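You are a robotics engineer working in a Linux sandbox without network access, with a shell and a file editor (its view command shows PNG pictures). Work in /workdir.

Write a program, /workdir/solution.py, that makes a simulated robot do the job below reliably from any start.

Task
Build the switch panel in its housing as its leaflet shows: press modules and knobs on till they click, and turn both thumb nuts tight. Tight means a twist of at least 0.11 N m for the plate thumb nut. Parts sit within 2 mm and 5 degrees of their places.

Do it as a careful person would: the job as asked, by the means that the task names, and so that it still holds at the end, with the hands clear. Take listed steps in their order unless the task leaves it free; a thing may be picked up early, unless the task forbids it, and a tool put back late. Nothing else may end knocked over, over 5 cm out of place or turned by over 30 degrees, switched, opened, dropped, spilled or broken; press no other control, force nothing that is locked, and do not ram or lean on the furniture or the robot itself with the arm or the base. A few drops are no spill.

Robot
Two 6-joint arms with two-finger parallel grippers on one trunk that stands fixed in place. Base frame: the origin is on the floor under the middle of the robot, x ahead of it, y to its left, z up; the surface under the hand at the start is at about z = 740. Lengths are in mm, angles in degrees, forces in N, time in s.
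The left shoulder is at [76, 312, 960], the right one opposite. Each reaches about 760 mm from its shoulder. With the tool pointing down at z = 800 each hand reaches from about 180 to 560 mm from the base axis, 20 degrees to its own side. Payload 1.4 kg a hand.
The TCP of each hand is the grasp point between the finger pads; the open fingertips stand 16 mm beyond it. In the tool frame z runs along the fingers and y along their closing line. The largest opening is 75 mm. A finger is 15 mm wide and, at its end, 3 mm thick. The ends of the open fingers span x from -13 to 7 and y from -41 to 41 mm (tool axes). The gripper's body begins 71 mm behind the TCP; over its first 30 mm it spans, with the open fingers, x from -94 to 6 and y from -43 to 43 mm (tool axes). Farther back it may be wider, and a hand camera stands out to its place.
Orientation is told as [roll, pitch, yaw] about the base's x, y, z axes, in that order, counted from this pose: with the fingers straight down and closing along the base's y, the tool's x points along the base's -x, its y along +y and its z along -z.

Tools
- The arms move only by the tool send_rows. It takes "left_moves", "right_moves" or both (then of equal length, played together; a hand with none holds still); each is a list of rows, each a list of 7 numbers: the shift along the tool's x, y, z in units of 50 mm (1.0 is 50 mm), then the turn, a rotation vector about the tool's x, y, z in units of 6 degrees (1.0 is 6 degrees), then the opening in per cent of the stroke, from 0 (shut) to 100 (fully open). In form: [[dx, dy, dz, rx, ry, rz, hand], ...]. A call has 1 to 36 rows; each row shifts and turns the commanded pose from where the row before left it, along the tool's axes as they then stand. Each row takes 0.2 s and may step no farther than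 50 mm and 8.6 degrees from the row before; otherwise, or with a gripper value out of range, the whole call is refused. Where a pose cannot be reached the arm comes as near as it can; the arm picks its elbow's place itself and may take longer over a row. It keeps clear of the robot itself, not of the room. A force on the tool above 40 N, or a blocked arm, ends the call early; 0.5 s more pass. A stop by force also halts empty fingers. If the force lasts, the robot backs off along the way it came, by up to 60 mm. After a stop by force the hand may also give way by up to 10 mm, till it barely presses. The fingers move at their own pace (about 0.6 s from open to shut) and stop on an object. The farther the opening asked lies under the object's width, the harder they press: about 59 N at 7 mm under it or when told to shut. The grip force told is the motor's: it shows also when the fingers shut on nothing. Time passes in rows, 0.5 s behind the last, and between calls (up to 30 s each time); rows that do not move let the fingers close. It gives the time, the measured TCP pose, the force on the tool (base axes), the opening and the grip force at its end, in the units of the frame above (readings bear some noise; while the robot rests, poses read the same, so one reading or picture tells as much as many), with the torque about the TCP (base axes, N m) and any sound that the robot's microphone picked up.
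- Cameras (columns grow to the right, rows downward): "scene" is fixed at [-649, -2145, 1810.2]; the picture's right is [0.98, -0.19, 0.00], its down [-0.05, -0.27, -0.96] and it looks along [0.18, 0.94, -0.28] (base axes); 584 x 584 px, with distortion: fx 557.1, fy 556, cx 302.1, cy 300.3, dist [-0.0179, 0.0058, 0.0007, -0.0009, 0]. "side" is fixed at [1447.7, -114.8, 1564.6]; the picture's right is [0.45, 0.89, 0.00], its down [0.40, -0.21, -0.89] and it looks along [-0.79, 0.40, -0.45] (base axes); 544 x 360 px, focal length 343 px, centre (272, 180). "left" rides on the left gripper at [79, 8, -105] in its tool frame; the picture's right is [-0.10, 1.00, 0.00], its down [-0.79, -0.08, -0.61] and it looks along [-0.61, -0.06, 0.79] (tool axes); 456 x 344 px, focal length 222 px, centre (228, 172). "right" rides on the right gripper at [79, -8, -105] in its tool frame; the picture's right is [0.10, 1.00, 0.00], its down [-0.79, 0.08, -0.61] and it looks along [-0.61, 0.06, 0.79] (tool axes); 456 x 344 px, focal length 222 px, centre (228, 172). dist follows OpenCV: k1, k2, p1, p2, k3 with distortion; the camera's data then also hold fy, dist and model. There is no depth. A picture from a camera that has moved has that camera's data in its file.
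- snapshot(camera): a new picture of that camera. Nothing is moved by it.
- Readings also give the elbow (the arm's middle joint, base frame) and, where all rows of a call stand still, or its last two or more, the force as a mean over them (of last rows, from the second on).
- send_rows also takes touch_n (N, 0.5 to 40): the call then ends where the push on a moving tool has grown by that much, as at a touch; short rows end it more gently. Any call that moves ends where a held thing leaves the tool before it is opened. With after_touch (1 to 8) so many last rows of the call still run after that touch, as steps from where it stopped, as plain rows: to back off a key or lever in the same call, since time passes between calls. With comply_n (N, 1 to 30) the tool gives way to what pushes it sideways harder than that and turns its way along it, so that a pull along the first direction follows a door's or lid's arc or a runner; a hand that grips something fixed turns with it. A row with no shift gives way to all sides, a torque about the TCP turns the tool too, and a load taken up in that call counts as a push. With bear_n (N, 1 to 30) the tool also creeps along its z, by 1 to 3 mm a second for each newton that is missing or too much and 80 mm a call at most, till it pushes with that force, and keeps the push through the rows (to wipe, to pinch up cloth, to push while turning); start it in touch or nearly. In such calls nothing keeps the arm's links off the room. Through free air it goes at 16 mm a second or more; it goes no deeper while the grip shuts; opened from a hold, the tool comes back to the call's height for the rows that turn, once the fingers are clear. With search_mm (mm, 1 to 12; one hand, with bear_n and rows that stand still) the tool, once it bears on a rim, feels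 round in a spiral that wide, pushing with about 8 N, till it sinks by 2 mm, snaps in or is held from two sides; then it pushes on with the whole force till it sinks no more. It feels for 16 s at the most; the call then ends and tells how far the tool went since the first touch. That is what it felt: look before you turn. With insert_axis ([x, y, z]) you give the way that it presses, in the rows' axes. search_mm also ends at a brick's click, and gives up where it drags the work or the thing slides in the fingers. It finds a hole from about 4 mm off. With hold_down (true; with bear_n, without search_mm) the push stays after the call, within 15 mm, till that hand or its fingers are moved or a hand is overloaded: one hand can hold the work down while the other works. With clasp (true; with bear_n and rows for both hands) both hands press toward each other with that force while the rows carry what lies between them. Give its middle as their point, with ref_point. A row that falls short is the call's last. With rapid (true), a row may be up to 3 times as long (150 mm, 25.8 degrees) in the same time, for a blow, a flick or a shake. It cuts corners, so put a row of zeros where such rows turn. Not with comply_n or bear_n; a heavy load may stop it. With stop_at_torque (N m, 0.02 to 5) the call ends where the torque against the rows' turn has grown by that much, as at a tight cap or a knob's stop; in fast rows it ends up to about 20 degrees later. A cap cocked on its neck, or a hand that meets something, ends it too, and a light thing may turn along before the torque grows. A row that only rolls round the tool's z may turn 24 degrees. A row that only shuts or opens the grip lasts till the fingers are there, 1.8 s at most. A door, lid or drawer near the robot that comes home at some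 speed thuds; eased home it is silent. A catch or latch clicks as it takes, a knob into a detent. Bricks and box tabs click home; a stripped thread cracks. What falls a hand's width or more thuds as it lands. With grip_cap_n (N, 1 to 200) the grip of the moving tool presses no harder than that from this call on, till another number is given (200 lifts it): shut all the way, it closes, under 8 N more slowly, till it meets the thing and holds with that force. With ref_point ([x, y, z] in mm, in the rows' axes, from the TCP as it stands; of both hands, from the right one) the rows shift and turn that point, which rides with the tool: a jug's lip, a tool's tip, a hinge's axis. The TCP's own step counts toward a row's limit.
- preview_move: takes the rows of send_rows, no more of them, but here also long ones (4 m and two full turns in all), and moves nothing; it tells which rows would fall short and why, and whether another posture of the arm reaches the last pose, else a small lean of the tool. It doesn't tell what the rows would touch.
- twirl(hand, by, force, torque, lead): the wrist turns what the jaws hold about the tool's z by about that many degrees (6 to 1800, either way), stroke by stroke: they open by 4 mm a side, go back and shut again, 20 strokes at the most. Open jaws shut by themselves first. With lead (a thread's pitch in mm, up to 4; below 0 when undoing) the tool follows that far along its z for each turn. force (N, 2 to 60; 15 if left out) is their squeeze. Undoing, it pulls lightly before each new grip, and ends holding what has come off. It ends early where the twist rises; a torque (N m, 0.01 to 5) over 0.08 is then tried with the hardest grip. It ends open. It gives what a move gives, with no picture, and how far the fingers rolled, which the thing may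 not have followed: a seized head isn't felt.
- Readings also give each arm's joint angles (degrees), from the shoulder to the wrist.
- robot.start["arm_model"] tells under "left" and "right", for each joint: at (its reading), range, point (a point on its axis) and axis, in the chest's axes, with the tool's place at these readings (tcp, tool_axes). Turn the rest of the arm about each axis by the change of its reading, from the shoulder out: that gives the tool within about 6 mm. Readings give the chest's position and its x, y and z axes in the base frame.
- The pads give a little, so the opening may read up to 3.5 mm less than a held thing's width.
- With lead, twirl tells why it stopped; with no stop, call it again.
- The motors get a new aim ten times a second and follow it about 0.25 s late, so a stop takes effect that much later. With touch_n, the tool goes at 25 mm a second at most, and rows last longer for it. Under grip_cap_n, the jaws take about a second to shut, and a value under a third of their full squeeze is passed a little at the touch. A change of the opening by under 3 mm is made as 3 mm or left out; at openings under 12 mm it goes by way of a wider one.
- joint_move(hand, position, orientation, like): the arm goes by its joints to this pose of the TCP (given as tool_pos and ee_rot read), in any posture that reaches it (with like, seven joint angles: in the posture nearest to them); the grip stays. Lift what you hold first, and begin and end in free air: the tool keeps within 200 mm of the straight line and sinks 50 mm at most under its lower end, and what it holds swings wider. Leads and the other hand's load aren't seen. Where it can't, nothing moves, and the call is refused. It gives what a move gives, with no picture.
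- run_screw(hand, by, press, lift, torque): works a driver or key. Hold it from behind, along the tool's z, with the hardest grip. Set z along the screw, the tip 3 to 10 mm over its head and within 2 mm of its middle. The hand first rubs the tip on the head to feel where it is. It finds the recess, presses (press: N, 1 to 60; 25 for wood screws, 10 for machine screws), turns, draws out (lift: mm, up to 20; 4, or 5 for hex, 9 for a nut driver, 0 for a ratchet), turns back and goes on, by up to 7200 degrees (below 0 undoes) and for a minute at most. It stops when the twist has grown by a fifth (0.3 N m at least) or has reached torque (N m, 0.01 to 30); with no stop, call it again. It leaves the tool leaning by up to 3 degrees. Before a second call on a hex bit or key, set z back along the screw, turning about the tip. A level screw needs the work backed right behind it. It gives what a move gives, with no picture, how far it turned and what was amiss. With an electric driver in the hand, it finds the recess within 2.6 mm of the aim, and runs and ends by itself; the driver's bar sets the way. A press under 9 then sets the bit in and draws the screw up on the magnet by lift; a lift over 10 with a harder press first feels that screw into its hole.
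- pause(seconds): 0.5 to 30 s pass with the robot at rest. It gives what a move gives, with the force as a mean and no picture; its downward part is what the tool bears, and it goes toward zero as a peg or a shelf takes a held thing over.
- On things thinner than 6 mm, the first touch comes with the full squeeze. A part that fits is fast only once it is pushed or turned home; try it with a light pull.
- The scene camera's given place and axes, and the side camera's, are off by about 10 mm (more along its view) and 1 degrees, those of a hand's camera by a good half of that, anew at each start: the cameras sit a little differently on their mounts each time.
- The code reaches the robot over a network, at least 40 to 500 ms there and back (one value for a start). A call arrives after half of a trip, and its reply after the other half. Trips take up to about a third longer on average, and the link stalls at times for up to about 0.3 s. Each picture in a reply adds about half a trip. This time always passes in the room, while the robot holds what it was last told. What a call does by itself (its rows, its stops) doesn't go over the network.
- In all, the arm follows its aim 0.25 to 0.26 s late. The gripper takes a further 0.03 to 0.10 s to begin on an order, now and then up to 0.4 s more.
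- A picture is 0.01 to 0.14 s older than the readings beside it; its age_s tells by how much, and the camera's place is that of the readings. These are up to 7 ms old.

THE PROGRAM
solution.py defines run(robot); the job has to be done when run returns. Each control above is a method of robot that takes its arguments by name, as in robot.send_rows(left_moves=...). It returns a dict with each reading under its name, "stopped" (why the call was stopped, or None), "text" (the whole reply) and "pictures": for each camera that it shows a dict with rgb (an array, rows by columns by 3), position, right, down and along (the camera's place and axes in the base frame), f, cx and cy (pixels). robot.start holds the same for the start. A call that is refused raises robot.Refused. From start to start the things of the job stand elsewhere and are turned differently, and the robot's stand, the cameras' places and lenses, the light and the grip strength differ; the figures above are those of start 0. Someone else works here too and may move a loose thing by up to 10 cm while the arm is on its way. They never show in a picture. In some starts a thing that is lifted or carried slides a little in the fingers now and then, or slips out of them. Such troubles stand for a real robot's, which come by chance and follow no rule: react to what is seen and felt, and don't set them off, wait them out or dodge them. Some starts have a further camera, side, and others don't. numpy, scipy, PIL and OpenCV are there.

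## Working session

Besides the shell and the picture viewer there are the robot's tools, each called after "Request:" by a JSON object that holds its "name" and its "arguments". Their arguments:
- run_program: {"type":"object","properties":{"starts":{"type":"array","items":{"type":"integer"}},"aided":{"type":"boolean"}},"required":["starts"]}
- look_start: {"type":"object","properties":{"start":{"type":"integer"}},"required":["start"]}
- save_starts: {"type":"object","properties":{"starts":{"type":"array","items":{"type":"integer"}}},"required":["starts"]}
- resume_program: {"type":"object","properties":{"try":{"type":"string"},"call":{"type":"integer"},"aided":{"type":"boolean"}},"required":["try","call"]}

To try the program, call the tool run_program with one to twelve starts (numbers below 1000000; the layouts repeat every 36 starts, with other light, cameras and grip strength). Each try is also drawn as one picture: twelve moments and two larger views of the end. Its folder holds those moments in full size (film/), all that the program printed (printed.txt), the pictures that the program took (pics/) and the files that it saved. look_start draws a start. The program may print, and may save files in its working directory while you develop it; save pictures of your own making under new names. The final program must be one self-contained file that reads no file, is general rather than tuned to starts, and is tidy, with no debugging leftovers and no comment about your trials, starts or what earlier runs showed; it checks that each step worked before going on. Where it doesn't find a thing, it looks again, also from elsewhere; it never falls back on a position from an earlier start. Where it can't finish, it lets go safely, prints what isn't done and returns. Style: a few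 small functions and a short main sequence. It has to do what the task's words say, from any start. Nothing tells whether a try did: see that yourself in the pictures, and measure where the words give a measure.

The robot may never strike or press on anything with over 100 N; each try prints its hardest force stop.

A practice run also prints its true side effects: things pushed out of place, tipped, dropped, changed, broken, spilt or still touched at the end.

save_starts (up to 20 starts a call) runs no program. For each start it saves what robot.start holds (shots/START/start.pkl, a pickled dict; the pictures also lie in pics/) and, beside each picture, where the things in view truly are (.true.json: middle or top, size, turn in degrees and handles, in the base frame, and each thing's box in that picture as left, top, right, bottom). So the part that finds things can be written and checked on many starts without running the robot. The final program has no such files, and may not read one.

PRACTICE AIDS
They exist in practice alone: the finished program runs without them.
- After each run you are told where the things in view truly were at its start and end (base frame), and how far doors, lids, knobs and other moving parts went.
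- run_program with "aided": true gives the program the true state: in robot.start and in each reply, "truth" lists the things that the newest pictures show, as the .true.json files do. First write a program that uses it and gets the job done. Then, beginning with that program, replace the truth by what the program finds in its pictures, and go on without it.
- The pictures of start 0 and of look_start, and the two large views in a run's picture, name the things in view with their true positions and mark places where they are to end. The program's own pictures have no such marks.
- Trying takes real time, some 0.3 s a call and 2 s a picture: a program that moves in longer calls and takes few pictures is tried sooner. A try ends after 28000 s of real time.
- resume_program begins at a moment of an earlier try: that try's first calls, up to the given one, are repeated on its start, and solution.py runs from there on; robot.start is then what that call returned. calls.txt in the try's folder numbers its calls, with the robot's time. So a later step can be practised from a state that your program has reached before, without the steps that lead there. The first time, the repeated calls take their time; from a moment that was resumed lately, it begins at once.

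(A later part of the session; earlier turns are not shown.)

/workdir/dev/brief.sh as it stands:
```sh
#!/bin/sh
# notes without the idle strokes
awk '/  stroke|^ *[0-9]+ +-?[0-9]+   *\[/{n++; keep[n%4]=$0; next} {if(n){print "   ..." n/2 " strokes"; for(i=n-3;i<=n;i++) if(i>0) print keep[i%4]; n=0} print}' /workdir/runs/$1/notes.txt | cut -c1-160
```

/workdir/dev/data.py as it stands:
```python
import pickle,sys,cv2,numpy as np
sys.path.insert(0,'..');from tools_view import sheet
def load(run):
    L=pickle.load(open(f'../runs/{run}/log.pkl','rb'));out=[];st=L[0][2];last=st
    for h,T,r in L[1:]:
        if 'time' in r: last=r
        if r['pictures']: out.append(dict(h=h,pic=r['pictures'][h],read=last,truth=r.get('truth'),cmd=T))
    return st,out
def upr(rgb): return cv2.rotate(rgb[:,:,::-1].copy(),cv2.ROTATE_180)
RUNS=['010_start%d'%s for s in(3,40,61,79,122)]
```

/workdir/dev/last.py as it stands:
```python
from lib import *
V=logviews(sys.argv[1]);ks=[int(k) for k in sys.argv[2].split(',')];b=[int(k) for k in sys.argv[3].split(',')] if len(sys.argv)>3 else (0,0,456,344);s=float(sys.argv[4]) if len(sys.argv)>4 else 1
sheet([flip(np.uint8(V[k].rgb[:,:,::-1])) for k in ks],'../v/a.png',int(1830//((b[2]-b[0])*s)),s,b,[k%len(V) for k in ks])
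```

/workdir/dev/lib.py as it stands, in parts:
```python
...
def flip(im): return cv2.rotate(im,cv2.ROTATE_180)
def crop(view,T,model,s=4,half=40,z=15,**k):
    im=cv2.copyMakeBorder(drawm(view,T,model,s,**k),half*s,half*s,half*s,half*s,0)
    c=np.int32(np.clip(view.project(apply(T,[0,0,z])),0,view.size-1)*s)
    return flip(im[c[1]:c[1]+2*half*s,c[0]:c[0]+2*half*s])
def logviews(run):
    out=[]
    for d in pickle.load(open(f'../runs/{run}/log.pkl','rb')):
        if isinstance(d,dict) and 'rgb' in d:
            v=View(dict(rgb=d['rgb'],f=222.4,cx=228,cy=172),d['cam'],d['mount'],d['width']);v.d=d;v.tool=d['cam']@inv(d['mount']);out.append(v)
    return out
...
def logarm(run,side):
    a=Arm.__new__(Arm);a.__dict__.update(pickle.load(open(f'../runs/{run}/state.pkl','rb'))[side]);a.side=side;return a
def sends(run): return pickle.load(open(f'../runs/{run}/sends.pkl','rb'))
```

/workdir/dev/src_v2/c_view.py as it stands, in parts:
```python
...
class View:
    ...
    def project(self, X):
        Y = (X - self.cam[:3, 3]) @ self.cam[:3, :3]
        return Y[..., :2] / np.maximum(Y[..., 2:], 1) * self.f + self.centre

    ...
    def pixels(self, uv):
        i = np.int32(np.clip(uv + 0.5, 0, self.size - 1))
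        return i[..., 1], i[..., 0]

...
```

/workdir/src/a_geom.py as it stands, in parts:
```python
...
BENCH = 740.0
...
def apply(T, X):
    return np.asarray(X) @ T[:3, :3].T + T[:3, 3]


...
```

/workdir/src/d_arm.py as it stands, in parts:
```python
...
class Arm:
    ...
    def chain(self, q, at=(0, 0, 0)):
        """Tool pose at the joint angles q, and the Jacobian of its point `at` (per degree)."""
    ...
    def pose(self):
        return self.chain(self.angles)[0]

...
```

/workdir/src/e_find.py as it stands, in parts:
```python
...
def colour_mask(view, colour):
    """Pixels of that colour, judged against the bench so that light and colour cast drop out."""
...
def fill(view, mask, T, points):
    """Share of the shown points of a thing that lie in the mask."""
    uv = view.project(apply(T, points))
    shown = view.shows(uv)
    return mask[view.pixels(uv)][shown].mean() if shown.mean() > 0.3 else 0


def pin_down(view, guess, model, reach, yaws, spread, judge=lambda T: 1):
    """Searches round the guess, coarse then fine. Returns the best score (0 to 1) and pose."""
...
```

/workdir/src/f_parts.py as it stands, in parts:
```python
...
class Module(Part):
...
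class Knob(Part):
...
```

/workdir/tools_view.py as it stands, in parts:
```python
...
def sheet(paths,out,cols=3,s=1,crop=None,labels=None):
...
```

Request:
{"name": "run_program", "arguments": {"starts": [1009,1010,1012,1013,1014,1033]}}

```text
start 1009: the program ran to its end; ended at 2106 s after 963 calls; force stops 0; side effects: none; picture: runs/031_start1009/film.png
truly, at the start (base frame, mm): brass cover plate middle [590.0, -185.0, 760.0], turned -90.0 degrees; black dimmer module middle [567.0, 235.0, 764.0], turned -83.0 degrees; white switch module middle [405.0, 293.0, 760.0], turned -106.0 degrees; blue dimmer module middle [394.0, 158.0, 764.0], turned -88.0 degrees; red switch module middle [478.0, 294.0, 760.0], turned -102.0 degrees; yellow dimmer module middle [540.0, 165.0, 764.0], turned -61.0 degrees; green switch module middle [444.0, 217.0, 760.0], turned -94.0 degrees; plate thumb nut middle [427.0, -19.0, 755.0], turned -85.0 degrees; plate thumb nut middle [425.0, -58.0, 755.0], turned -90.0 degrees; black dimmer knob middle [425.0, -110.0, 756.0], turned -90.0 degrees; blue dimmer knob middle [425.0, -162.0, 756.0], turned -90.0 degrees; yellow dimmer knob middle [423.0, -229.0, 756.0], turned -89.0 degrees
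truly, at the end (base frame, mm): brass cover plate middle [560.0, 29.0, 792.0], turned -90.0 degrees; black dimmer module middle [594.0, 61.0, 783.0], turned -90.0 degrees; white switch module middle [594.0, 30.0, 779.0], turned -89.0 degrees; blue dimmer module middle [594.0, -1.0, 783.0], turned -91.0 degrees; red switch module middle [526.0, 61.0, 779.0], turned -89.0 degrees; yellow dimmer module middle [526.0, 30.0, 783.0], turned -90.0 degrees; green switch module middle [526.0, -1.0, 779.0], turned -90.0 degrees; plate thumb nut middle [560.0, 90.0, 794.0], turned -74.0 degrees; plate thumb nut middle [560.0, -30.0, 794.0], turned -101.0 degrees; black dimmer knob middle [594.0, 61.0, 806.0], turned -66.0 degrees; blue dimmer knob middle [594.0, -1.0, 806.0], turned -82.0 degrees; yellow dimmer knob middle [526.0, 30.0, 806.0], turned -67.0 degrees; copper lock lever middle [415.0, -530.0, 757.0], turned -90.0 degrees; black lock lever middle [470.0, -530.0, 757.0], turned -90.0 degrees; brass lock lever middle [525.0, -530.0, 757.0], turned -90.0 degrees; dead bolt middle [600.0, -506.0, 748.0], turned -90.0 degrees
2106.0

start 1010: the program ran to its end; ended at 250 s after 126 calls; force stops 0; side effects: none; picture: runs/031_start1010/film.png
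truly, at the start (base frame, mm): brass cover plate middle [590.0, -185.0, 760.0], turned -90.0 degrees; black dimmer module middle [614.0, 240.0, 764.0], turned -70.0 degrees; white switch module middle [535.0, 180.0, 760.0], turned -99.0 degrees; blue dimmer module middle [420.0, 104.0, 764.0], turned -126.0 degrees; red switch module middle [619.0, 177.0, 760.0], turned -59.0 degrees; yellow dimmer module middle [466.0, 181.0, 764.0], turned -114.0 degrees; green switch module middle [445.0, 244.0, 760.0], turned -81.0 degrees; plate thumb nut middle [425.0, -6.0, 755.0], turned -90.0 degrees; plate thumb nut middle [430.0, -41.0, 755.0], turned -88.0 degrees; black dimmer knob middle [430.0, -98.0, 756.0], turned -89.0 degrees; blue dimmer knob middle [425.0, -162.0, 756.0], turned -90.0 degrees; yellow dimmer knob middle [423.0, -230.0, 756.0], turned -87.0 degrees; water pipe leaflet middle [420.0, 696.0, 873.0], turned 180.0 degrees
truly, at the end (base frame, mm): brass cover plate middle [590.0, -185.0, 760.0], turned -90.0 degrees; black dimmer module middle [614.0, 240.0, 764.0], turned -70.0 degrees; white switch module middle [535.0, 180.0, 760.0], turned -99.0 degrees; blue dimmer module middle [351.0, 58.0, 764.0], turned 140.0 degrees; red switch module middle [619.0, 177.0, 760.0], turned -59.0 degrees; yellow dimmer module middle [466.0, 181.0, 764.0], turned -114.0 degrees; green switch module middle [445.0, 244.0, 760.0], turned -81.0 degrees; plate thumb nut middle [425.0, -6.0, 755.0], turned -90.0 degrees; plate thumb nut middle [430.0, -41.0, 755.0], turned -88.0 degrees; black dimmer knob middle [430.0, -98.0, 756.0], turned -89.0 degrees; blue dimmer knob middle [425.0, -162.0, 756.0], turned -90.0 degrees; yellow dimmer knob middle [423.0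, -230.0, 756.0], turned -87.0 degrees; copper lock lever middle [415.0, -530.0, 757.0], turned -90.0 degrees; black lock lever middle [470.0, -530.0, 757.0], turned -90.0 degrees; brass lock lever middle [525.0, -530.0, 757.0], turned -90.0 degrees; dead bolt middle [600.0, -506.0, 748.0], turned -90.0 degrees
Not done: the blue module was not found
249.3

start 1012: the program ran to its end; ended at 2068 s after 1058 calls; force stops 0; side effects: none; picture: runs/031_start1012/film.png
truly, at the start (base frame, mm): brass cover plate middle [590.0, -135.0, 760.0], turned -90.0 degrees; black dimmer module middle [642.0, 184.0, 764.0], turned -125.0 degrees; white switch module middle [449.0, 378.0, 760.0], turned -59.0 degrees; blue dimmer module middle [371.0, 105.0, 764.0], turned -100.0 degrees; red switch module middle [602.0, 324.0, 760.0], turned -122.0 degrees; yellow dimmer module middle [479.0, 193.0, 764.0], turned -66.0 degrees; green switch module middle [376.0, 254.0, 760.0], turned -67.0 degrees; plate thumb nut middle [425.0, 44.0, 755.0], turned -90.0 degrees; plate thumb nut middle [422.0, 9.0, 755.0], turned -93.0 degrees; black dimmer knob middle [429.0, -33.0, 756.0], turned -94.0 degrees; blue dimmer knob middle [428.0, -77.0, 756.0], turned -82.0 degrees; yellow dimmer knob middle [418.0, -129.0, 756.0], turned -88.0 degrees
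truly, at the end (base frame, mm): brass cover plate middle [561.0, 79.0, 792.0], turned -90.0 degrees; black dimmer module middle [594.0, 111.0, 783.0], turned -90.0 degrees; white switch module middle [594.0, 80.0, 779.0], turned -90.0 degrees; blue dimmer module middle [594.0, 49.0, 783.0], turned -90.0 degrees; red switch module middle [526.0, 111.0, 779.0], turned -90.0 degrees; yellow dimmer module middle [526.0, 80.0, 783.0], turned -90.0 degrees; green switch module middle [526.0, 49.0, 779.0], turned -90.0 degrees; plate thumb nut middle [560.0, 140.0, 794.0], turned -89.0 degrees; plate thumb nut middle [560.0, 20.0, 794.0], turned -109.0 degrees; black dimmer knob middle [594.0, 111.0, 806.0], turned -71.0 degrees; blue dimmer knob middle [594.0, 49.0, 806.0], turned -60.0 degrees; yellow dimmer knob middle [526.0, 80.0, 806.0], turned -62.0 degrees; copper lock lever middle [415.0, -480.0, 757.0], turned -90.0 degrees; black lock lever middle [470.0, -480.0, 757.0], turned -90.0 degrees; brass lock lever middle [525.0, -480.0, 757.0], turned -90.0 degrees; dead bolt middle [600.0, -456.0, 748.0], turned -90.0 degrees
2067.8

start 1013: the program ran to its end; ended at 191 s after 107 calls; force stops 1, the hardest at 40 N; side effects: none; picture: runs/031_start1013/film.png
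truly, at the start (base frame, mm): brass cover plate middle [590.0, -185.0, 760.0], turned -90.0 degrees; black dimmer module middle [658.0, 226.0, 764.0], turned -73.0 degrees; white switch module middle [491.0, 348.0, 760.0], turned -70.0 degrees; blue dimmer module middle [362.0, 96.0, 764.0], turned -68.0 degrees; red switch module middle [632.0, 297.0, 760.0], turned -108.0 degrees; yellow dimmer module middle [545.0, 208.0, 764.0], turned -70.0 degrees; green switch module middle [466.0, 227.0, 760.0], turned -73.0 degrees; plate thumb nut middle [425.0, -6.0, 755.0], turned -90.0 degrees; plate thumb nut middle [426.0, -44.0, 755.0], turned -93.0 degrees; black dimmer knob middle [425.0, -110.0, 756.0], turned -90.0 degrees; blue dimmer knob middle [425.0, -162.0, 756.0], turned -90.0 degrees; yellow dimmer knob middle [426.0, -229.0, 756.0], turned -91.0 degrees; copper lock lever middle [415.0, -530.0, 757.0], turned -90.0 degrees; water pipe leaflet middle [420.0, 696.0, 873.0], turned 180.0 degrees; black lock lever middle [470.0, -530.0, 757.0], turned -90.0 degrees; brass lock lever middle [525.0, -530.0, 757.0], turned -90.0 degrees
truly, at the end (base frame, mm): brass cover plate middle [590.0, -185.0, 760.0], turned -90.0 degrees; black dimmer module middle [658.0, 226.0, 764.0], turned -73.0 degrees; white switch module middle [467.0, 274.0, 760.0], turned -63.0 degrees; blue dimmer module middle [594.0, -1.0, 783.0], turned -90.0 degrees; red switch module middle [632.0, 297.0, 760.0], turned -108.0 degrees; yellow dimmer module middle [545.0, 208.0, 764.0], turned -70.0 degrees; green switch module middle [466.0, 227.0, 760.0], turned -73.0 degrees; plate thumb nut middle [425.0, -6.0, 755.0], turned -90.0 degrees; plate thumb nut middle [426.0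, -44.0, 755.0], turned -93.0 degrees; black dimmer knob middle [425.0, -110.0, 756.0], turned -90.0 degrees; blue dimmer knob middle [425.0, -162.0, 756.0], turned -90.0 degrees; yellow dimmer knob middle [426.0, -229.0, 756.0], turned -91.0 degrees; copper lock lever middle [415.0, -530.0, 757.0], turned -90.0 degrees; black lock lever middle [470.0, -530.0, 757.0], turned -90.0 degrees; brass lock lever middle [525.0, -530.0, 757.0], turned -90.0 degrees; dead bolt middle [600.0, -506.0, 748.0], turned -90.0 degrees
Not done: the white module could not be picked up
191.1

start 1014: the program ran to its end; ended at 249 s after 173 calls; force stops 24, the hardest at 57 N; side effects: none; picture: runs/031_start1014/film.png
truly, at the start (base frame, mm): brass cover plate middle [590.0, -185.0, 760.0], turned -90.0 degrees; black dimmer module middle [638.0, 179.0, 764.0], turned -78.0 degrees; white switch module middle [332.0, 222.0, 760.0], turned -91.0 degrees; blue dimmer module middle [548.0, 243.0, 764.0], turned -68.0 degrees; red switch module middle [658.0, 258.0, 760.0], turned -102.0 degrees; yellow dimmer module middle [513.0, 176.0, 764.0], turned -108.0 degrees; green switch module middle [362.0, 129.0, 760.0], turned -88.0 degrees; plate thumb nut middle [431.0, -18.0, 755.0], turned -83.0 degrees; plate thumb nut middle [432.0, -67.0, 755.0], turned -82.0 degrees; black dimmer knob middle [425.0, -110.0, 756.0], turned -90.0 degrees; blue dimmer knob middle [425.0, -162.0, 756.0], turned -90.0 degrees; yellow dimmer knob middle [429.0, -227.0, 756.0], turned -90.0 degrees; water pipe leaflet middle [420.0, 696.0, 873.0], turned 180.0 degrees
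truly, at the end (base frame, mm): brass cover plate middle [590.0, -185.0, 760.0], turned -90.0 degrees; black dimmer module middle [638.0, 179.0, 764.0], turned -78.0 degrees; white switch module middle [394.0, 177.0, 760.0], turned -97.0 degrees; blue dimmer module middle [594.0, -1.0, 783.0], turned -90.0 degrees; red switch module middle [658.0, 258.0, 760.0], turned -102.0 degrees; yellow dimmer module middle [513.0, 176.0, 764.0], turned -108.0 degrees; green switch module middle [362.0, 129.0, 760.0], turned -88.0 degrees; plate thumb nut middle [431.0, -18.0, 755.0], turned -83.0 degrees; plate thumb nut middle [432.0, -67.0, 755.0], turned -82.0 degrees; black dimmer knob middle [425.0, -110.0, 756.0], turned -90.0 degrees; blue dimmer knob middle [425.0, -162.0, 756.0], turned -90.0 degrees; yellow dimmer knob middle [429.0, -227.0, 756.0], turned -90.0 degrees; copper lock lever middle [415.0, -530.0, 757.0], turned -90.0 degrees; black lock lever middle [470.0, -530.0, 757.0], turned -90.0 degrees; brass lock lever middle [525.0, -530.0, 757.0], turned -90.0 degrees; dead bolt middle [600.0, -506.0, 748.0], turned -90.0 degrees
Not done: the white module could not be picked up
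248.7

start 1033: the program ran to its end; ended at 1959 s after 1020 calls; force stops 0; side effects: none; picture: runs/031_start1033/film.png
truly, at the start (base frame, mm): brass cover plate middle [640.0, -135.0, 760.0], turned -90.0 degrees; black dimmer module middle [694.0, 284.0, 764.0], turned -92.0 degrees; white switch module middle [518.0, 342.0, 760.0], turned -107.0 degrees; blue dimmer module middle [480.0, 115.0, 764.0], turned -67.0 degrees; red switch module middle [599.0, 391.0, 760.0], turned -71.0 degrees; yellow dimmer module middle [557.0, 231.0, 764.0], turned -79.0 degrees; green switch module middle [472.0, 266.0, 760.0], turned -69.0 degrees; plate thumb nut middle [475.0, 30.0, 755.0], turned -93.0 degrees; plate thumb nut middle [481.0, -23.0, 755.0], turned -87.0 degrees; black dimmer knob middle [475.0, -60.0, 756.0], turned -90.0 degrees; blue dimmer knob middle [475.0, -112.0, 756.0], turned -90.0 degrees; yellow dimmer knob middle [475.0, -164.0, 756.0], turned -90.0 degrees; copper lock lever middle [465.0, -480.0, 757.0], turned -90.0 degrees
truly, at the end (base frame, mm): brass cover plate middle [610.0, 79.0, 792.0], turned -90.0 degrees; black dimmer module middle [644.0, 111.0, 783.0], turned -90.0 degrees; white switch module middle [644.0, 80.0, 779.0], turned -90.0 degrees; blue dimmer module middle [644.0, 49.0, 783.0], turned -90.0 degrees; red switch module middle [576.0, 111.0, 779.0], turned -90.0 degrees; yellow dimmer module middle [576.0, 80.0, 783.0], turned -90.0 degrees; green switch module middle [576.0, 49.0, 779.0], turned -90.0 degrees; plate thumb nut middle [610.0, 140.0, 794.0], turned -97.0 degrees; plate thumb nut middle [610.0, 20.0, 794.0], turned -115.0 degrees; black dimmer knob middle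 [475.0, -60.0, 756.0], turned -90.0 degrees; blue dimmer knob middle [644.0, 49.0, 806.0], turned -68.0 degrees; yellow dimmer knob middle [576.0, 80.0, 806.0], turned -64.0 degrees; copper lock lever middle [465.0, -480.0, 757.0], turned -90.0 degrees; black lock lever middle [520.0, -480.0, 757.0], turned -90.0 degrees; brass lock lever middle [575.0, -480.0, 757.0], turned -90.0 degrees; dead bolt middle [650.0, -456.0, 748.0], turned -90.0 degrees
Not done: the black knob could not be picked up
1958.6
```

```bash
cd /workdir; for s in 1010 1013; do echo "#### $s"; sh dev/brief.sh 031_start$s | grep -v '  press\|  stir\|landed' | tail -n +18 | head -60; done; echo; echo "#### 1014";  sh dev/brief.sh 031_start1014 | sed -n '/white module$/,$p' | head -50; echo "#### 1033"; sh dev/brief.sh 031_start1033 | sed -n '/== black knob/,$p'
```

```text
#### 1010
  65  12 ===== blue module
  70  13 spot 65 0.38 [3.8 -1.8 1.8 0. 0. -1.1]
  73  14 spot 30 0.33 [-0.3 -0.2 -1.3 0. 0. 0.1]
  79  14 down 1 [0.1 -0.1 0.7 0.4 0.5 0.1] lean 38
  79  15 spot 0 0.36 [-0.6 0.5 -0.1 0. 0. 0.1]
  82  15 settle 1
  84  15 shut left 20.00
  87  15 STOP stopped in row 7 (left hand): the held thing left the tool; the commanded pose is now the measured one [0. 0.2 0. ]
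  90  15 SLIPPED
  96  15 ===== blue module
 109  19 survey blue module 0.04 [-208.4 19.7 -43.7] 88.39
 143  27 spot 65 -0.02 [-10.8 15.9 0.6 -0. -0. -90.7]
 178  34 survey blue module 0.03 [-212.5 30.6 -47.2] 51.27
 201  39 spot 65 -0.08 [-0.2 1. 0.4 0. 0. -1.7]
#### 1013
  61  12 ===== blue module
  72  13 spot 65 0.33 [5.2 -0.2 1.3 0. 0. 0.1]
  74  14 spot 30 0.30 [-0.4 -0.4 0.4 0. 0. -0.2]
  80  14 down 1 [-0.1 -0.3 1.1 -0.3 0.5 0. ] lean 38
  80  15 spot 0 0.30 [-1.1 0.3 0.3 0. 0. 0.2]
  86  15 settle 3
  88  15 shut right 20.10
  94  16 measure 0.90 [0.3 0.2 0.7 0. -0.1 -0. ] 0.96 [0.3 -1.3 0.6 0.1 -0. -0.1] off [-2.7 1.3 35.8 -0.4 0.4 0.1]
  98  17 measure 0.90 [-0.3 0. 0.2 -0. -0.1 0. ] 0.97 [-0. 0.4 -0.5 0. -0.1 -0. ] off [1.2 0.1 31.1 0.1 -0. 0.2]
 101  17 settled 0.50 0.00 1 2 [1.8 0.6 30.7 0.2 -0.1 0.1]
 109  17 STOP stopped in row 4 (right hand): the force on the tool passed its limit at 40 N (the readings are from after the [0.6 1.1 3.4]
   ...0.5 strokes
 109  17   ['heard: snap']
 113  17 pressed 1.40 [2.7 -1.6 2.4 -0.5 -0.2 -0.3] {'snap'}
 118  17 ===== white module
 128  18 spot 65 0.27 [-0.7 -6.1 -0.6 0. 0. 0.2]
 130  19 spot 30 0.12 [-20.9 -75. -2.5 0. 0. 8.4]
 136  20 spot 65 0.09 [-2.3 1. 1.6 0. 0. -1.8]
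 138  21 spot 30 -0.26 [-1.2 -1.2 1. 0. 0. -0.3]
 144  22 survey white module 0.17 [-96.8 244.8 -43.5] 24.87
 148  23 spot 65 0.01 [1.8 0.1 0.3 0. 0. 1.6]
 151  24 spot 30 -0.23 [0.6 1.9 -0.1 0. 0. 0.7]
 157  25 survey white module 0.15 [-96.9 244.9 -43.5] 25.58
 161  26 spot 65 -0.08 [1.9 0.3 0.1 0. 0. 1.1]
 166  27 survey white module 0.19 [-96.3 244.5 -44.6] 25.76
 171  28 spot 65 -0.01 [1.9 0.5 0.8 0. 0. 1.2]
 176  29 survey white module 0.17 [-96.5 244.4 -43.9] 25.49
 181  30 spot 65 0.00 [1.3 0. 0.9 0. 0. 1. ]
 184  31 spot 30 -0.20 [-0.3 1.6 -0. 0. 0. 0.3]

#### 1014
 122  20 ===== white module
 127  21 spot 65 0.13 [4.5 -2.1 1.1 -0.1 0.1 1.1]
 128  21 STOP None [-0.3 -1.3 2. ]
 128  21 REACH
 128  22 spot 30 0.09 [0.1 -0.2 -0.2 0. 0. 0.2]
 132  22 STOP stopped in row 2 (left hand): the force on the tool passed its limit at 54 N (the readings are from after the  [-0.2 1.1 4.8]
 133  22 STOP stopped in row 4 (left hand): the force on the tool passed its limit at 48 N (the readings are from after the  [-0.4 1.1 1.9]
 135  22 STOP stopped in row 4 (left hand): the force on the tool passed its limit at 49 N (the readings are from after the  [2.3 0.4 3.5]
 136  22 STOP stopped in row 4 (left hand): the force on the tool passed its limit at 48 N (the readings are from after the  [1.2 -0.7 4. ]
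 137  22 STOP stopped in row 4 (left hand): the force on the tool passed its limit at 48 N (the readings are from after the  [-0.2 -0.2 2.1]
 138  22 STOP stopped in row 4 (left hand): the force on the tool passed its limit at 47 N (the readings are from after the  [1. 1. 1.9]
 140  22 STOP stopped in row 4 (left hand): the force on the tool passed its limit at 48 N (the readings are from after the  [0.3 0.3 1.9]
 141  22 STOP stopped in row 4 (left hand): the force on the tool passed its limit at 46 N (the readings are from after the  [0.2 0.5 4. ]
 142  22 STOP stopped in row 4 (left hand): the force on the tool passed its limit at 48 N (the readings are from after the  [0.5 0.2 3.2]
 143  22 STOP stopped in row 4 (left hand): the force on the tool passed its limit at 46 N (the readings are from after the  [0.7 1. 2. ]
 145  22 STOP stopped in row 4 (left hand): the force on the tool passed its limit at 48 N (the readings are from after the  [-0.4 1.9 2.3]
 146  22 STOP stopped in row 4 (left hand): the force on the tool passed its limit at 46 N (the readings are from after the  [0.4 1.1 2.9]
 147  22 STOP stopped (left hand): the arm was blocked (hand on the robot's body); the commanded pose is now the measured on [0.3 0.3 1.1]
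 147  22 down 99 [-19.1 -7.1 23.3 -2.1 6.2 -3.8] lean 38
 149  22 STOP stopped in row 4 (left hand): the force on the tool passed its limit at 45 N (the readings are from after the  [1.1 0.4 3. ]
 150  22 STOP stopped in row 3 (left hand): the force on the tool passed its limit at 57 N (the readings are from after the  [2.7 0.1 0.6]
 151  22 STOP stopped in row 4 (left hand): the force on the tool passed its limit at 56 N (the readings are from after the  [0.6 1.2 2.4]
 152  22 STOP stopped in row 3 (left hand): the force on the tool passed its limit at 49 N (the readings are from after the  [1.2 1.3 3.5]
 153  22 STOP stopped in row 3 (left hand): the force on the tool passed its limit at 54 N (the readings are from after the  [1. 1.2 2.1]
 154  22 STOP stopped in row 4 (left hand): the force on the tool passed its limit at 48 N (the readings are from after the  [1.9 0.2 2.8]
 155  22 STOP stopped in row 4 (left hand): the force on the tool passed its limit at 52 N (the readings are from after the  [2.4 0.5 3.8]
 157  22 STOP stopped in row 4 (left hand): the force on the tool passed its limit at 52 N (the readings are from after the  [0.6 0.6 3.1]
 158  22 STOP stopped in row 4 (left hand): the force on the tool passed its limit at 53 N (the readings are from after the  [1.6 0.8 4.5]
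 159  22 STOP stopped in row 4 (left hand): the force on the tool passed its limit at 53 N (the readings are from after the  [2.2 0.5 3.8]
 160  22 STOP stopped in row 3 (left hand): the force on the tool passed its limit at 53 N (the readings are from after the  [2.6 -0.3 4.4]
 161  22 STOP stopped in row 4 (left hand): the force on the tool passed its limit at 52 N (the readings are from after the  [1.3 0. 1.7]
 161  23 spot 0 -0.18 [131.7 -61.5 -0.8 -0. -0. -13.3]
 166  24 survey white module 0.38 [-169.1 148.8 -45.6] -8.80
 170  25 spot 65 0.03 [4.2 -2.1 1.2 0. 0. 1.3]
 172  26 spot 30 0.26 [0.7 -0.3 -0.2 0. 0. 0.2]
 177  26 down 1 [0.1 -0.8 1.9 0.5 1.1 0.2] lean 38
 177  27 spot 0 -0.01 [-0.4 -0.6 -0.4 -0. -0. -0. ]
 182  28 survey white module 0.28 [-168.8 148.4 -46.6] -8.42
 186  29 spot 65 0.05 [3.9 -1.9 2.1 0. 0. 1. ]
 188  30 spot 30 0.15 [0.2 -0.1 0.2 -0. -0. -0. ]
 193  30 down 1 [-0.3 0.3 1.6 0.6 1. 0.3] lean 38
 193  31 spot 0 -0.05 [0. -0.1 -0.6 0. 0. 0.2]
 197  32 survey white module 0.33 [-169.4 148.5 -45.4] -9.54
 201  33 spot 65 0.16 [5.1 -2.3 0.5 0. 0. 1.9]
 204  34 spot 30 0.20 [0.4 0.3 0.4 0. 0. 0.2]
 209  34 down 1 [-0.2 -0.5 0.5 0.2 0.9 0. ] lean 38
 209  35 spot 0 -0.15 [-0.7 -0.4 -0.2 0. 0. 0.1]
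 213  36 survey white module 0.40 [-169.5 148.5 -45.5] -8.85
 217  37 spot 65 0.10 [5.1 -2.1 1.1 0. 0. 1.1]
 219  38 spot 30 0.14 [-0.3 0.2 0.4 0. 0. 0.2]
#### 1033
1858  86 ===== black knob
1862  87 spot 65 -0.02 [4.2 -4.3 4.5 0.3 -0.1 0.9]
1872  88 survey black knob 0.24 [-135.6 -140.3 -41.6] -0.86
1880  89 spot 65 -0.05 [1.2 -2.9 7.9 0.4 -0.2 0.8]
1890  90 survey black knob 0.17 [-136. -139.6 -41.7] -0.86
1898  91 spot 65 -0.11 [1.9 -3.3 0.5 0.3 -0.2 -40.3]
1908  92 survey black knob 0.17 [-135.9 -139.9 -41.7] -0.86
1916  93 spot 65 -0.13 [2.2 -4. 7.6 0.4 -0.2 0.8]
1925  94 survey black knob 0.17 [-135.4 -140. -42. ] -0.86
1933  95 spot 65 -0.09 [1.3 -3.2 8.1 0.4 -0.2 0.8]
1943  96 survey black knob 0.21 [-136. -139.4 -41.9] -0.86
1951  97 spot 65 -0.02 [2.1 -4. 8. 0.4 -0.2 0.8]
```

```bash
cd /workdir/dev; python last.py 031_start1010 15,16,19,27,34,39 0,0,456,344 1.3; cp ../v/a.png ../v/b.png; python - <<'EOF'
from lib import *
ims=[];lab=[]
for r,ks in (('031_start1013',(20,21,26)),('031_start1014',(22,27,35)),('031_start1033',(87,89,93))):
    V=logviews(r)
    for k in ks: ims.append(flip(np.uint8(V[k].rgb[:,:,::-1])));lab.append(k)
sheet(ims,'../v/a.png',3,1.3,(0,0,456,344),lab)
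EOF
grep -n "held thing\|blocked" ../runs/031_start1010/calls.txt ../runs/031_start1014/calls.txt | head; ls ../runs/031_start1010
```

```text
calls.txt
film
film.png
log.pkl
notes.txt
pics
printed.txt
sends.pkl
solution.py
state.pkl
```

View /workdir/v/b.png

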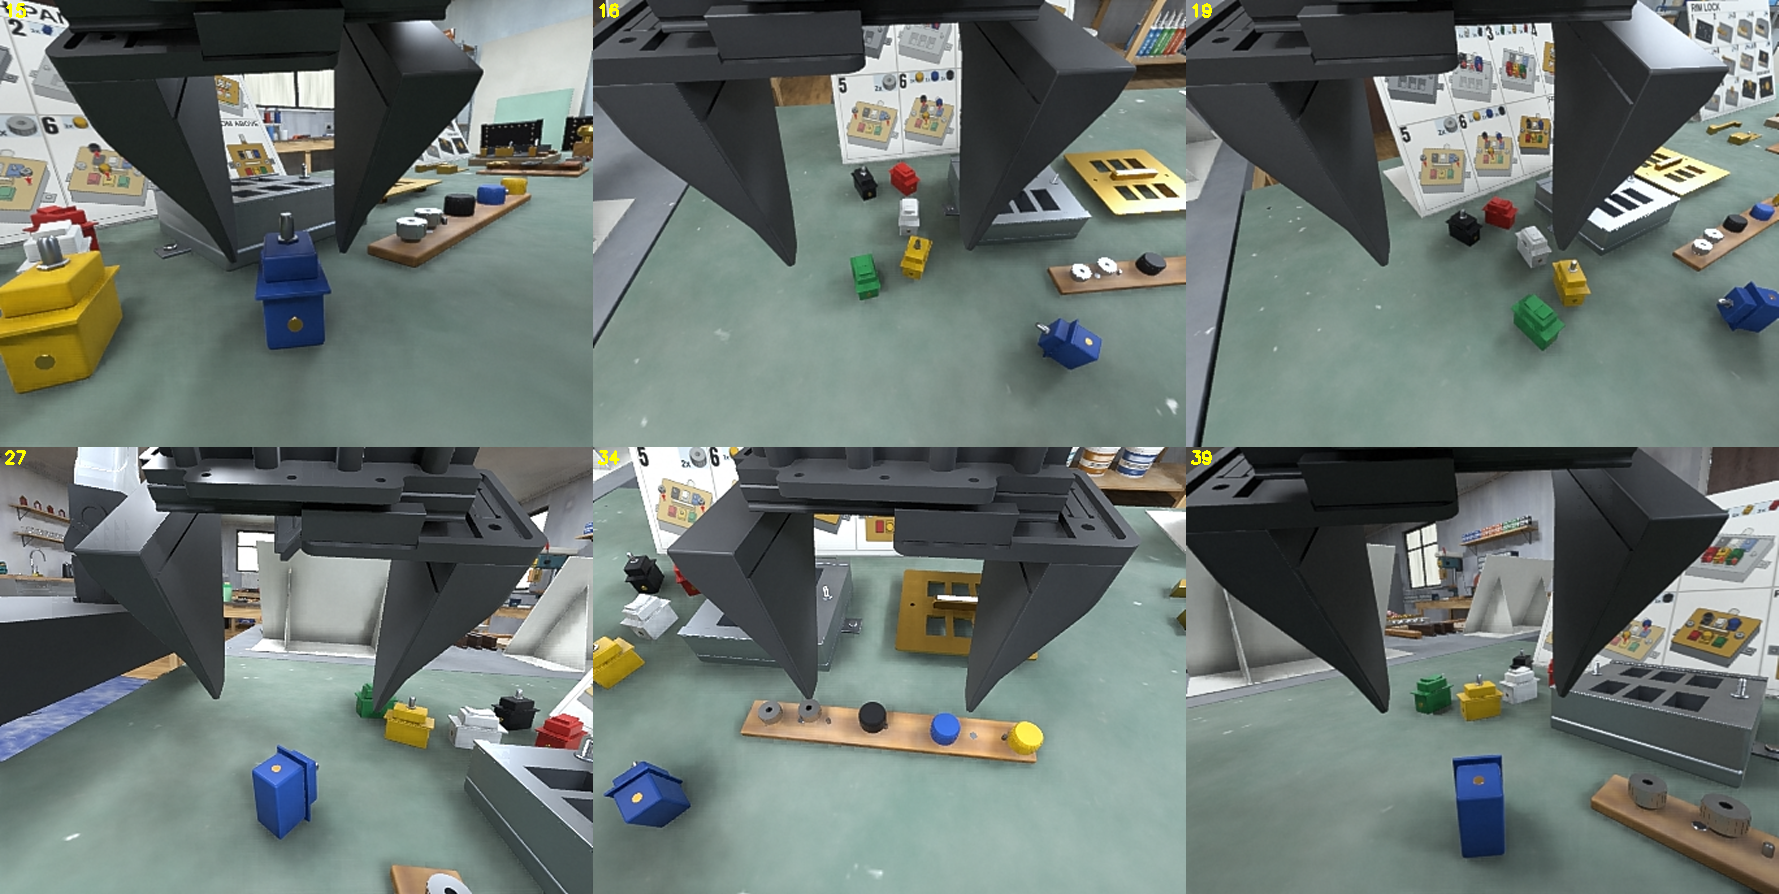

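View /workdir/v/a.png

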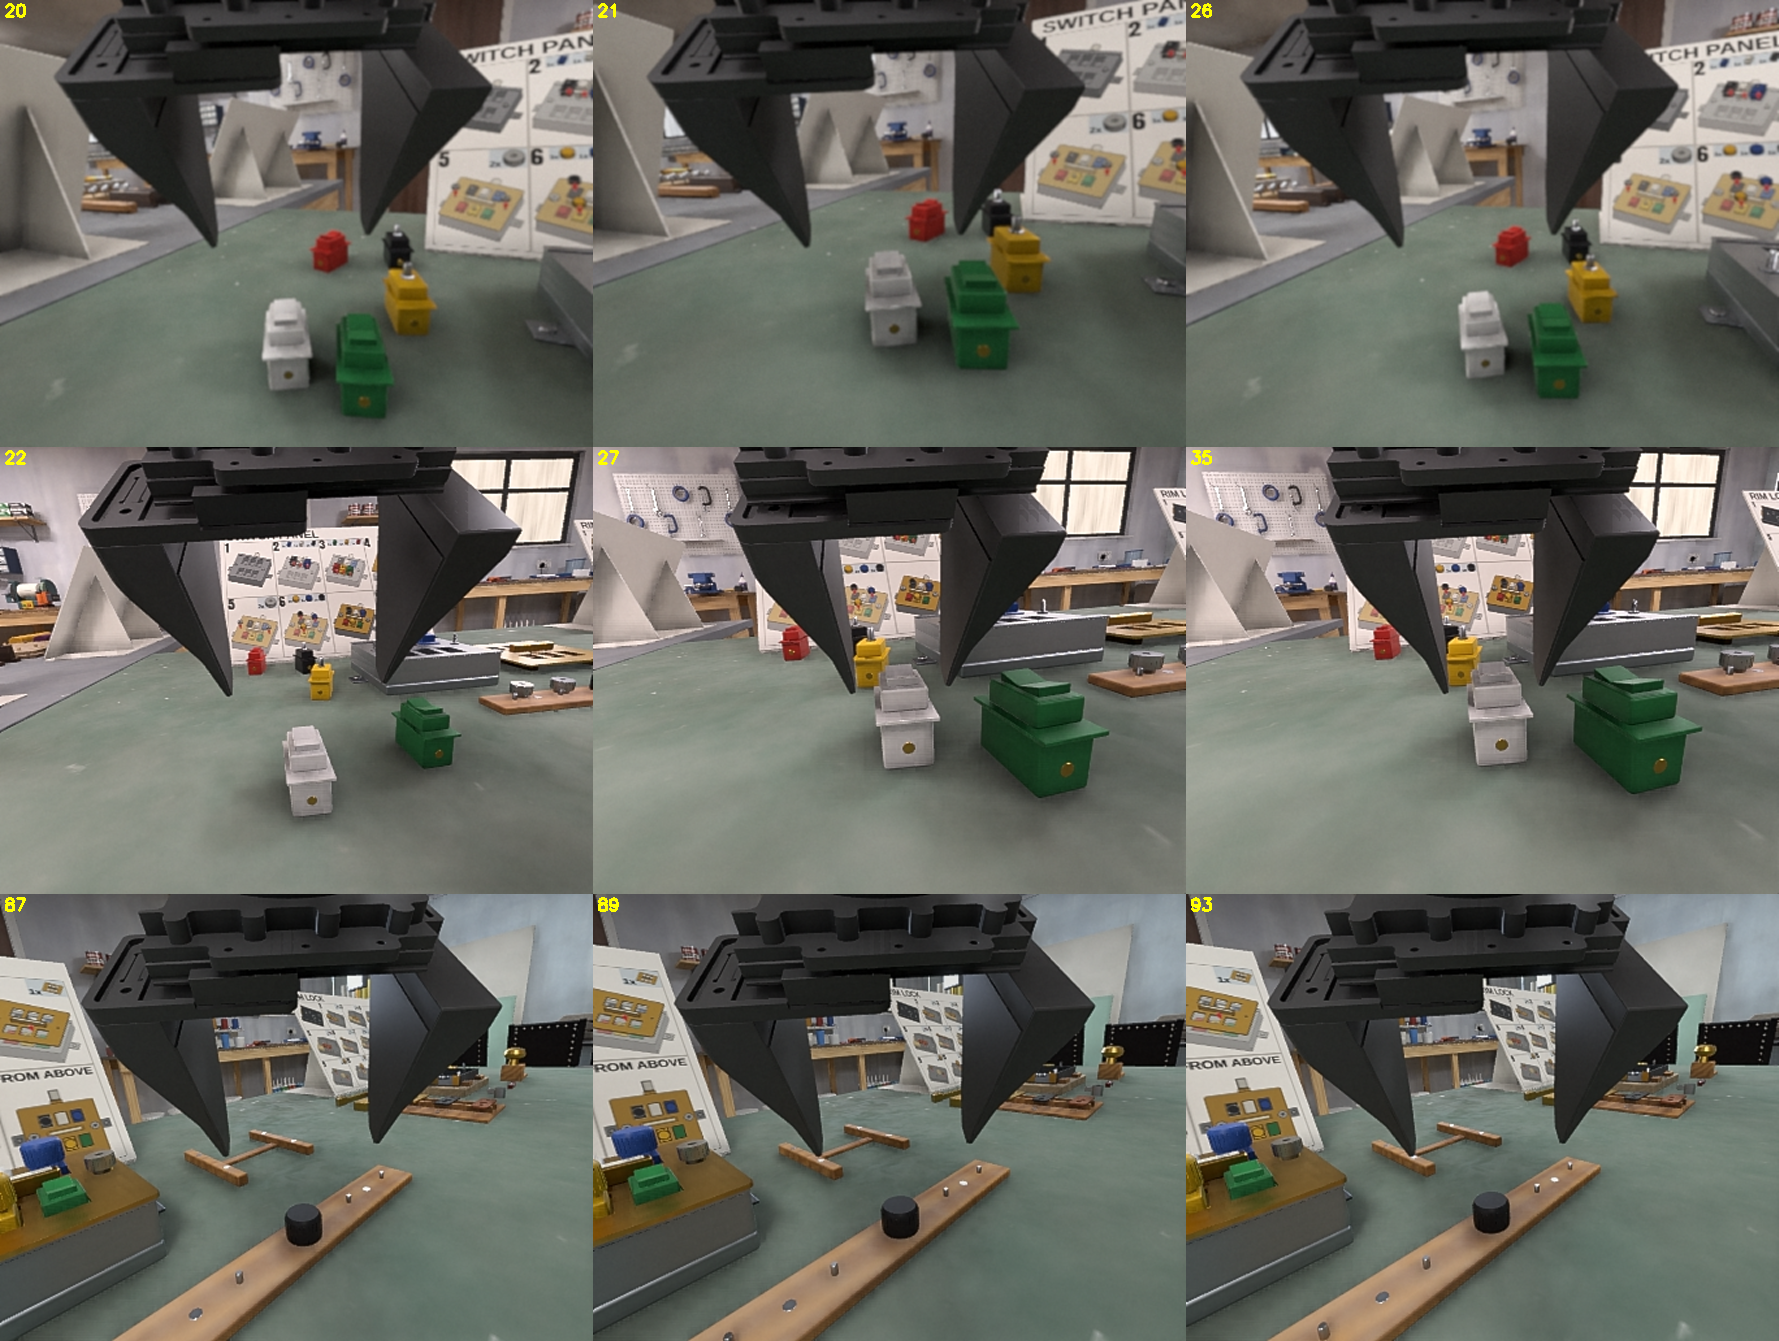

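```bash
cd /workdir/dev; cat > k11.py <<'EOF'
from lib import *
ims=[]
for r,ks,part,xy in (('031_start1013',(20,21,26),Module('white'),(467,274)),('031_start1014',(22,27,35),Module('white'),(394,177)),('031_start1033',(87,89,93),Knob('black'),(475,-60))):
    V=logviews(r)
    for k in ks:
        v=V[k];m=colour_mask(v,part.colour)
        p=(332,222) if k==22 else xy
        s,T=pin_down(v,pose([*p,BENCH+(8 if part.is_round else 0)]),part,*part.hunt)
        uv=v.project(apply(T,part.core));rgb=cv2.GaussianBlur(v.rgb,(0,0),.7)+4
        r_,g,b=np.moveaxis(rgb,2,0);plain=(v.hidden == 0) & (g > r_) & (g > 0.93 * b) & (g < 1.4 * r_) & (g > 45);bench=np.median(rgb[plain],0)
        c=(rgb/bench*[.88,1,.91])[v.pixels(uv)]
        print(k,'edges %.2f fill %.2f'%(s,fill(v,m,T,part.core)),'bench',bench,'low',np.percentile(c.min(1),[10,50,90]),'sat',np.percentile(c.max(1)/c.min(1),[10,50,90]),'r/g',np.percentile(c[:,0]/c[:,1],[10,50,90]))
        im=np.uint8(v.rgb[:,:,::-1]).copy();im[m]=im[m]//2+np.uint8([120,0,120])
        ims.append(crop(v,T,part,3,45,out=cv2.resize(im,None,fx=3,fy=3)))
cv2.imwrite('../v/a.png',np.vstack([np.hstack(ims[:5]),np.hstack(ims[5:]+ims[:1])]))
EOF
python k11.py; python - <<'EOF'
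from lib import *
S=sends('031_start1014');a=logarm('031_start1014','left')
print(a.limits,a.points,a.zero)
for s in S:
    if 125<s['time']<135 or 160<s['time']<178: print(round(s['time']),s['q'],a.chain(s['q'])[0][:3,3], s['aims'][-1] if len(s['aims']) else '')
EOF
```

```text
20 edges 0.73 fill 0.61 bench [107.27 115.73 104.62] low [0.9  1.12 1.44] sat [1.02 1.03 1.05] r/g [0.95 0.97 0.98]
21 edges 0.76 fill 0.23 bench [102.9  111.13 100.59] low [0.81 0.91 1.12] sat [1.02 1.04 1.05] r/g [0.95 0.97 0.98]
26 edges 0.68 fill 0.47 bench [109.85 118.62 107.16] low [0.88 1.03 1.29] sat [1.02 1.03 1.05] r/g [0.96 0.97 0.98]
22 edges 0.86 fill 0.50 bench [132.76 138.8  127.93] low [0.91 1.06 1.28] sat [1.02 1.03 1.05] r/g [0.96 0.97 0.98]
27 edges 0.93 fill 0.41 bench [132.41 138.74 127.35] low [0.81 1.02 1.18] sat [1.01 1.03 1.04] r/g [0.96 0.97 0.99]
35 edges 0.91 fill 0.27 bench [134.94 141.19 129.73] low [0.83 1.01 1.13] sat [1.02 1.03 1.04] r/g [0.96 0.97 0.99]
87 edges 1.00 fill 0.70 bench [109.04 122.34 112.43] low [0.17 0.29 0.54] sat [1.03 1.09 1.19] r/g [0.95 1.02 1.11]
89 edges 1.00 fill 0.67 bench [102.42 115.29 105.86] low [0.16 0.28 0.56] sat [1.03 1.1  1.24] r/g [0.96 1.01 1.11]
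93 edges 1.00 fill 0.59 bench [107.48 121.02 111.07] low [0.15 0.29 0.56] sat [1.03 1.11 1.24] r/g [0.96 1.02 1.11]
[[-148.  173.]
 [ -88.  118.]
 [   2.  175.]
 [ -88.   88.]
 [   2.  178.]
 [-118.  118.]] [[  60.02  300.18  919.1 ]
 [  76.32  311.77  960.  ]
 [  95.43  325.26 1223.  ]
 [ 301.09  471.18 1214.7 ]
 [ 332.7   493.67 1140.4 ]
 [ 299.99  470.98 1105.4 ]] [-35.38   5.09 100.54  74.85  90.69 -34.81]
127 [ 24.05 -19.28 157.55   5.07 104.99  18.56] [299.7 225.4 850.2] [ 23.71 -19.76 157.98   5.85 104.54  18.03]
129 [ 23.76 -12.51 157.81  -1.04 105.14  18.56] [307.  224.  832.7] [ 22.65  -4.53 158.63 -10.22 105.85  18.52]
132 [ 21.2   -1.71 154.75  -3.85  99.21  17.11] [310.6 217.7 804.8] [ 21.65   1.02 157.2  -14.46 104.11  17.46]
133 [ 21.25  -2.08 154.64  -3.48  98.89  17.04] [310.5 216.6 806.2] [ 22.46   1.93 159.59 -21.29 105.66  18.89]
134 [ 21.28  -1.98 154.57  -3.41  98.83  17.01] [310.4 216.3 806. ] [ 22.43   1.62 159.44 -20.93 105.4   18.78]
161 [ 21.53  -0.66 153.82  -2.96  97.96  16.47] [309.3 213.2 802.8] [ 22.32   4.4  159.07 -19.73 104.94  18.65]
162 [ 21.55  -0.49 153.69  -2.77  98.01  16.52] [309.1 213.3 802.4] [ 22.32   4.43 159.07 -19.76 104.95  18.64]
164 [ 21.81 -12.6  146.19  16.1   98.06  16.78] [311.  211.2 863.3] [ 21.86 -12.98 144.99  17.08  98.33  16.86]
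166 [ 13.39   4.87 102.11  67.18  94.36  15.84] [329.2 236.7 965.1] [ 13.05   6.21 100.61  68.01  93.63  15.28]
170 [ 25.71  -0.61 143.2    0.63 101.9   14.67] [360.8 181.2 848.9] [ 25.87  -0.05 143.69  -0.2  102.61  14.2 ]
172 [ 25.15   9.64 142.01  -8.9  102.5   15.15] [381.9 176.3 817.3] [ 24.84  10.33 141.02  -9.61 103.36  15.68]
175 [ 24.5   13.97 139.91 -10.72 102.84  15.28] [393.2 176.4 806.1] [ 24.15  14.72 140.6  -11.84 103.32  15.43]
176 [ 24.56  15.85 139.95 -13.68 102.91  15.42] [398.3 173.7 800.6] [ 24.44  16.65 139.97 -14.83 103.5   15.78]
178 [ 24.71  18.33 139.91 -13.9  102.88  15.45] [392.4 175.3 786.6] [ 24.64  19.06 139.57 -13.74 102.87  15.33]
```

View /workdir/v/a.png

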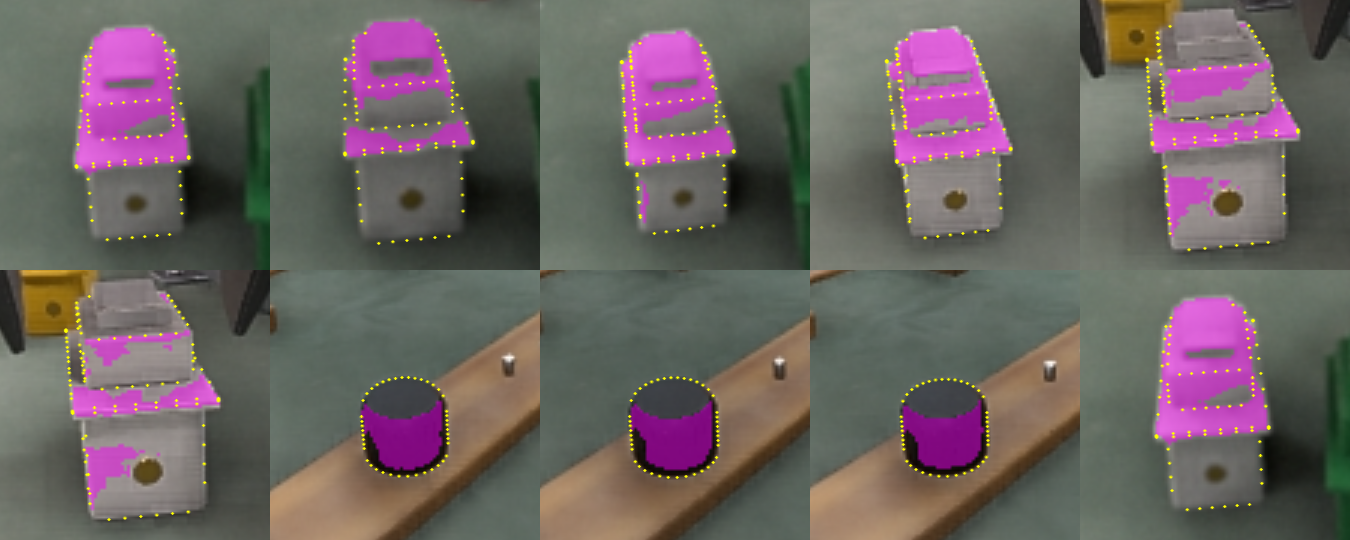

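```bash
cd /workdir; ls runs/031_start1014/film runs/031_start1014/pics | head -30; python - <<'EOF'
import cv2,numpy as np,glob
a=cv2.imread('start0/pics/000_side.png');b=cv2.imread('start0/pics/000_scene.png')
f=sorted(glob.glob('runs/031_start1014/film/*'))
print(f)
A=cv2.resize(a[20:260,120:440],None,fx=3,fy=3,interpolation=cv2.INTER_CUBIC)
B=cv2.resize(b[200:440,330:584],None,fx=3,fy=3,interpolation=cv2.INTER_CUBIC)
cv2.imwrite('v/a.png',np.hstack([A,B]))
EOF
```

```text
runs/031_start1014/film:
00_0s.png
01_19s.png
02_39s.png
03_59s.png
04_77s.png
05_97s.png
06_109s.png
07_132s.png
08_155s.png
09_182s.png
10_215s.png
11_249s.png

runs/031_start1014/pics:
000_left.json
000_left.png
000_right.json
000_right.png
000_scene.json
000_scene.png
000_side.json
000_side.png
002_right.json
002_right.png
005_right.json
005_right.png
008_right.json
008_right.png
010_right.json
['runs/031_start1014/film/00_0s.png', 'runs/031_start1014/film/01_19s.png', 'runs/031_start1014/film/02_39s.png', 'runs/031_start1014/film/03_59s.png', 'runs/031_start1014/film/04_77s.png', 'runs/031_start1014/film/05_97s.png', 'runs/031_start1014/film/06_109s.png', 'runs/031_start1014/film/07_132s.png', 'runs/031_start1014/film/08_155s.png', 'runs/031_start1014/film/09_182s.png', 'runs/031_start1014/film/10_215s.png', 'runs/031_start1014/film/11_249s.png']
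```

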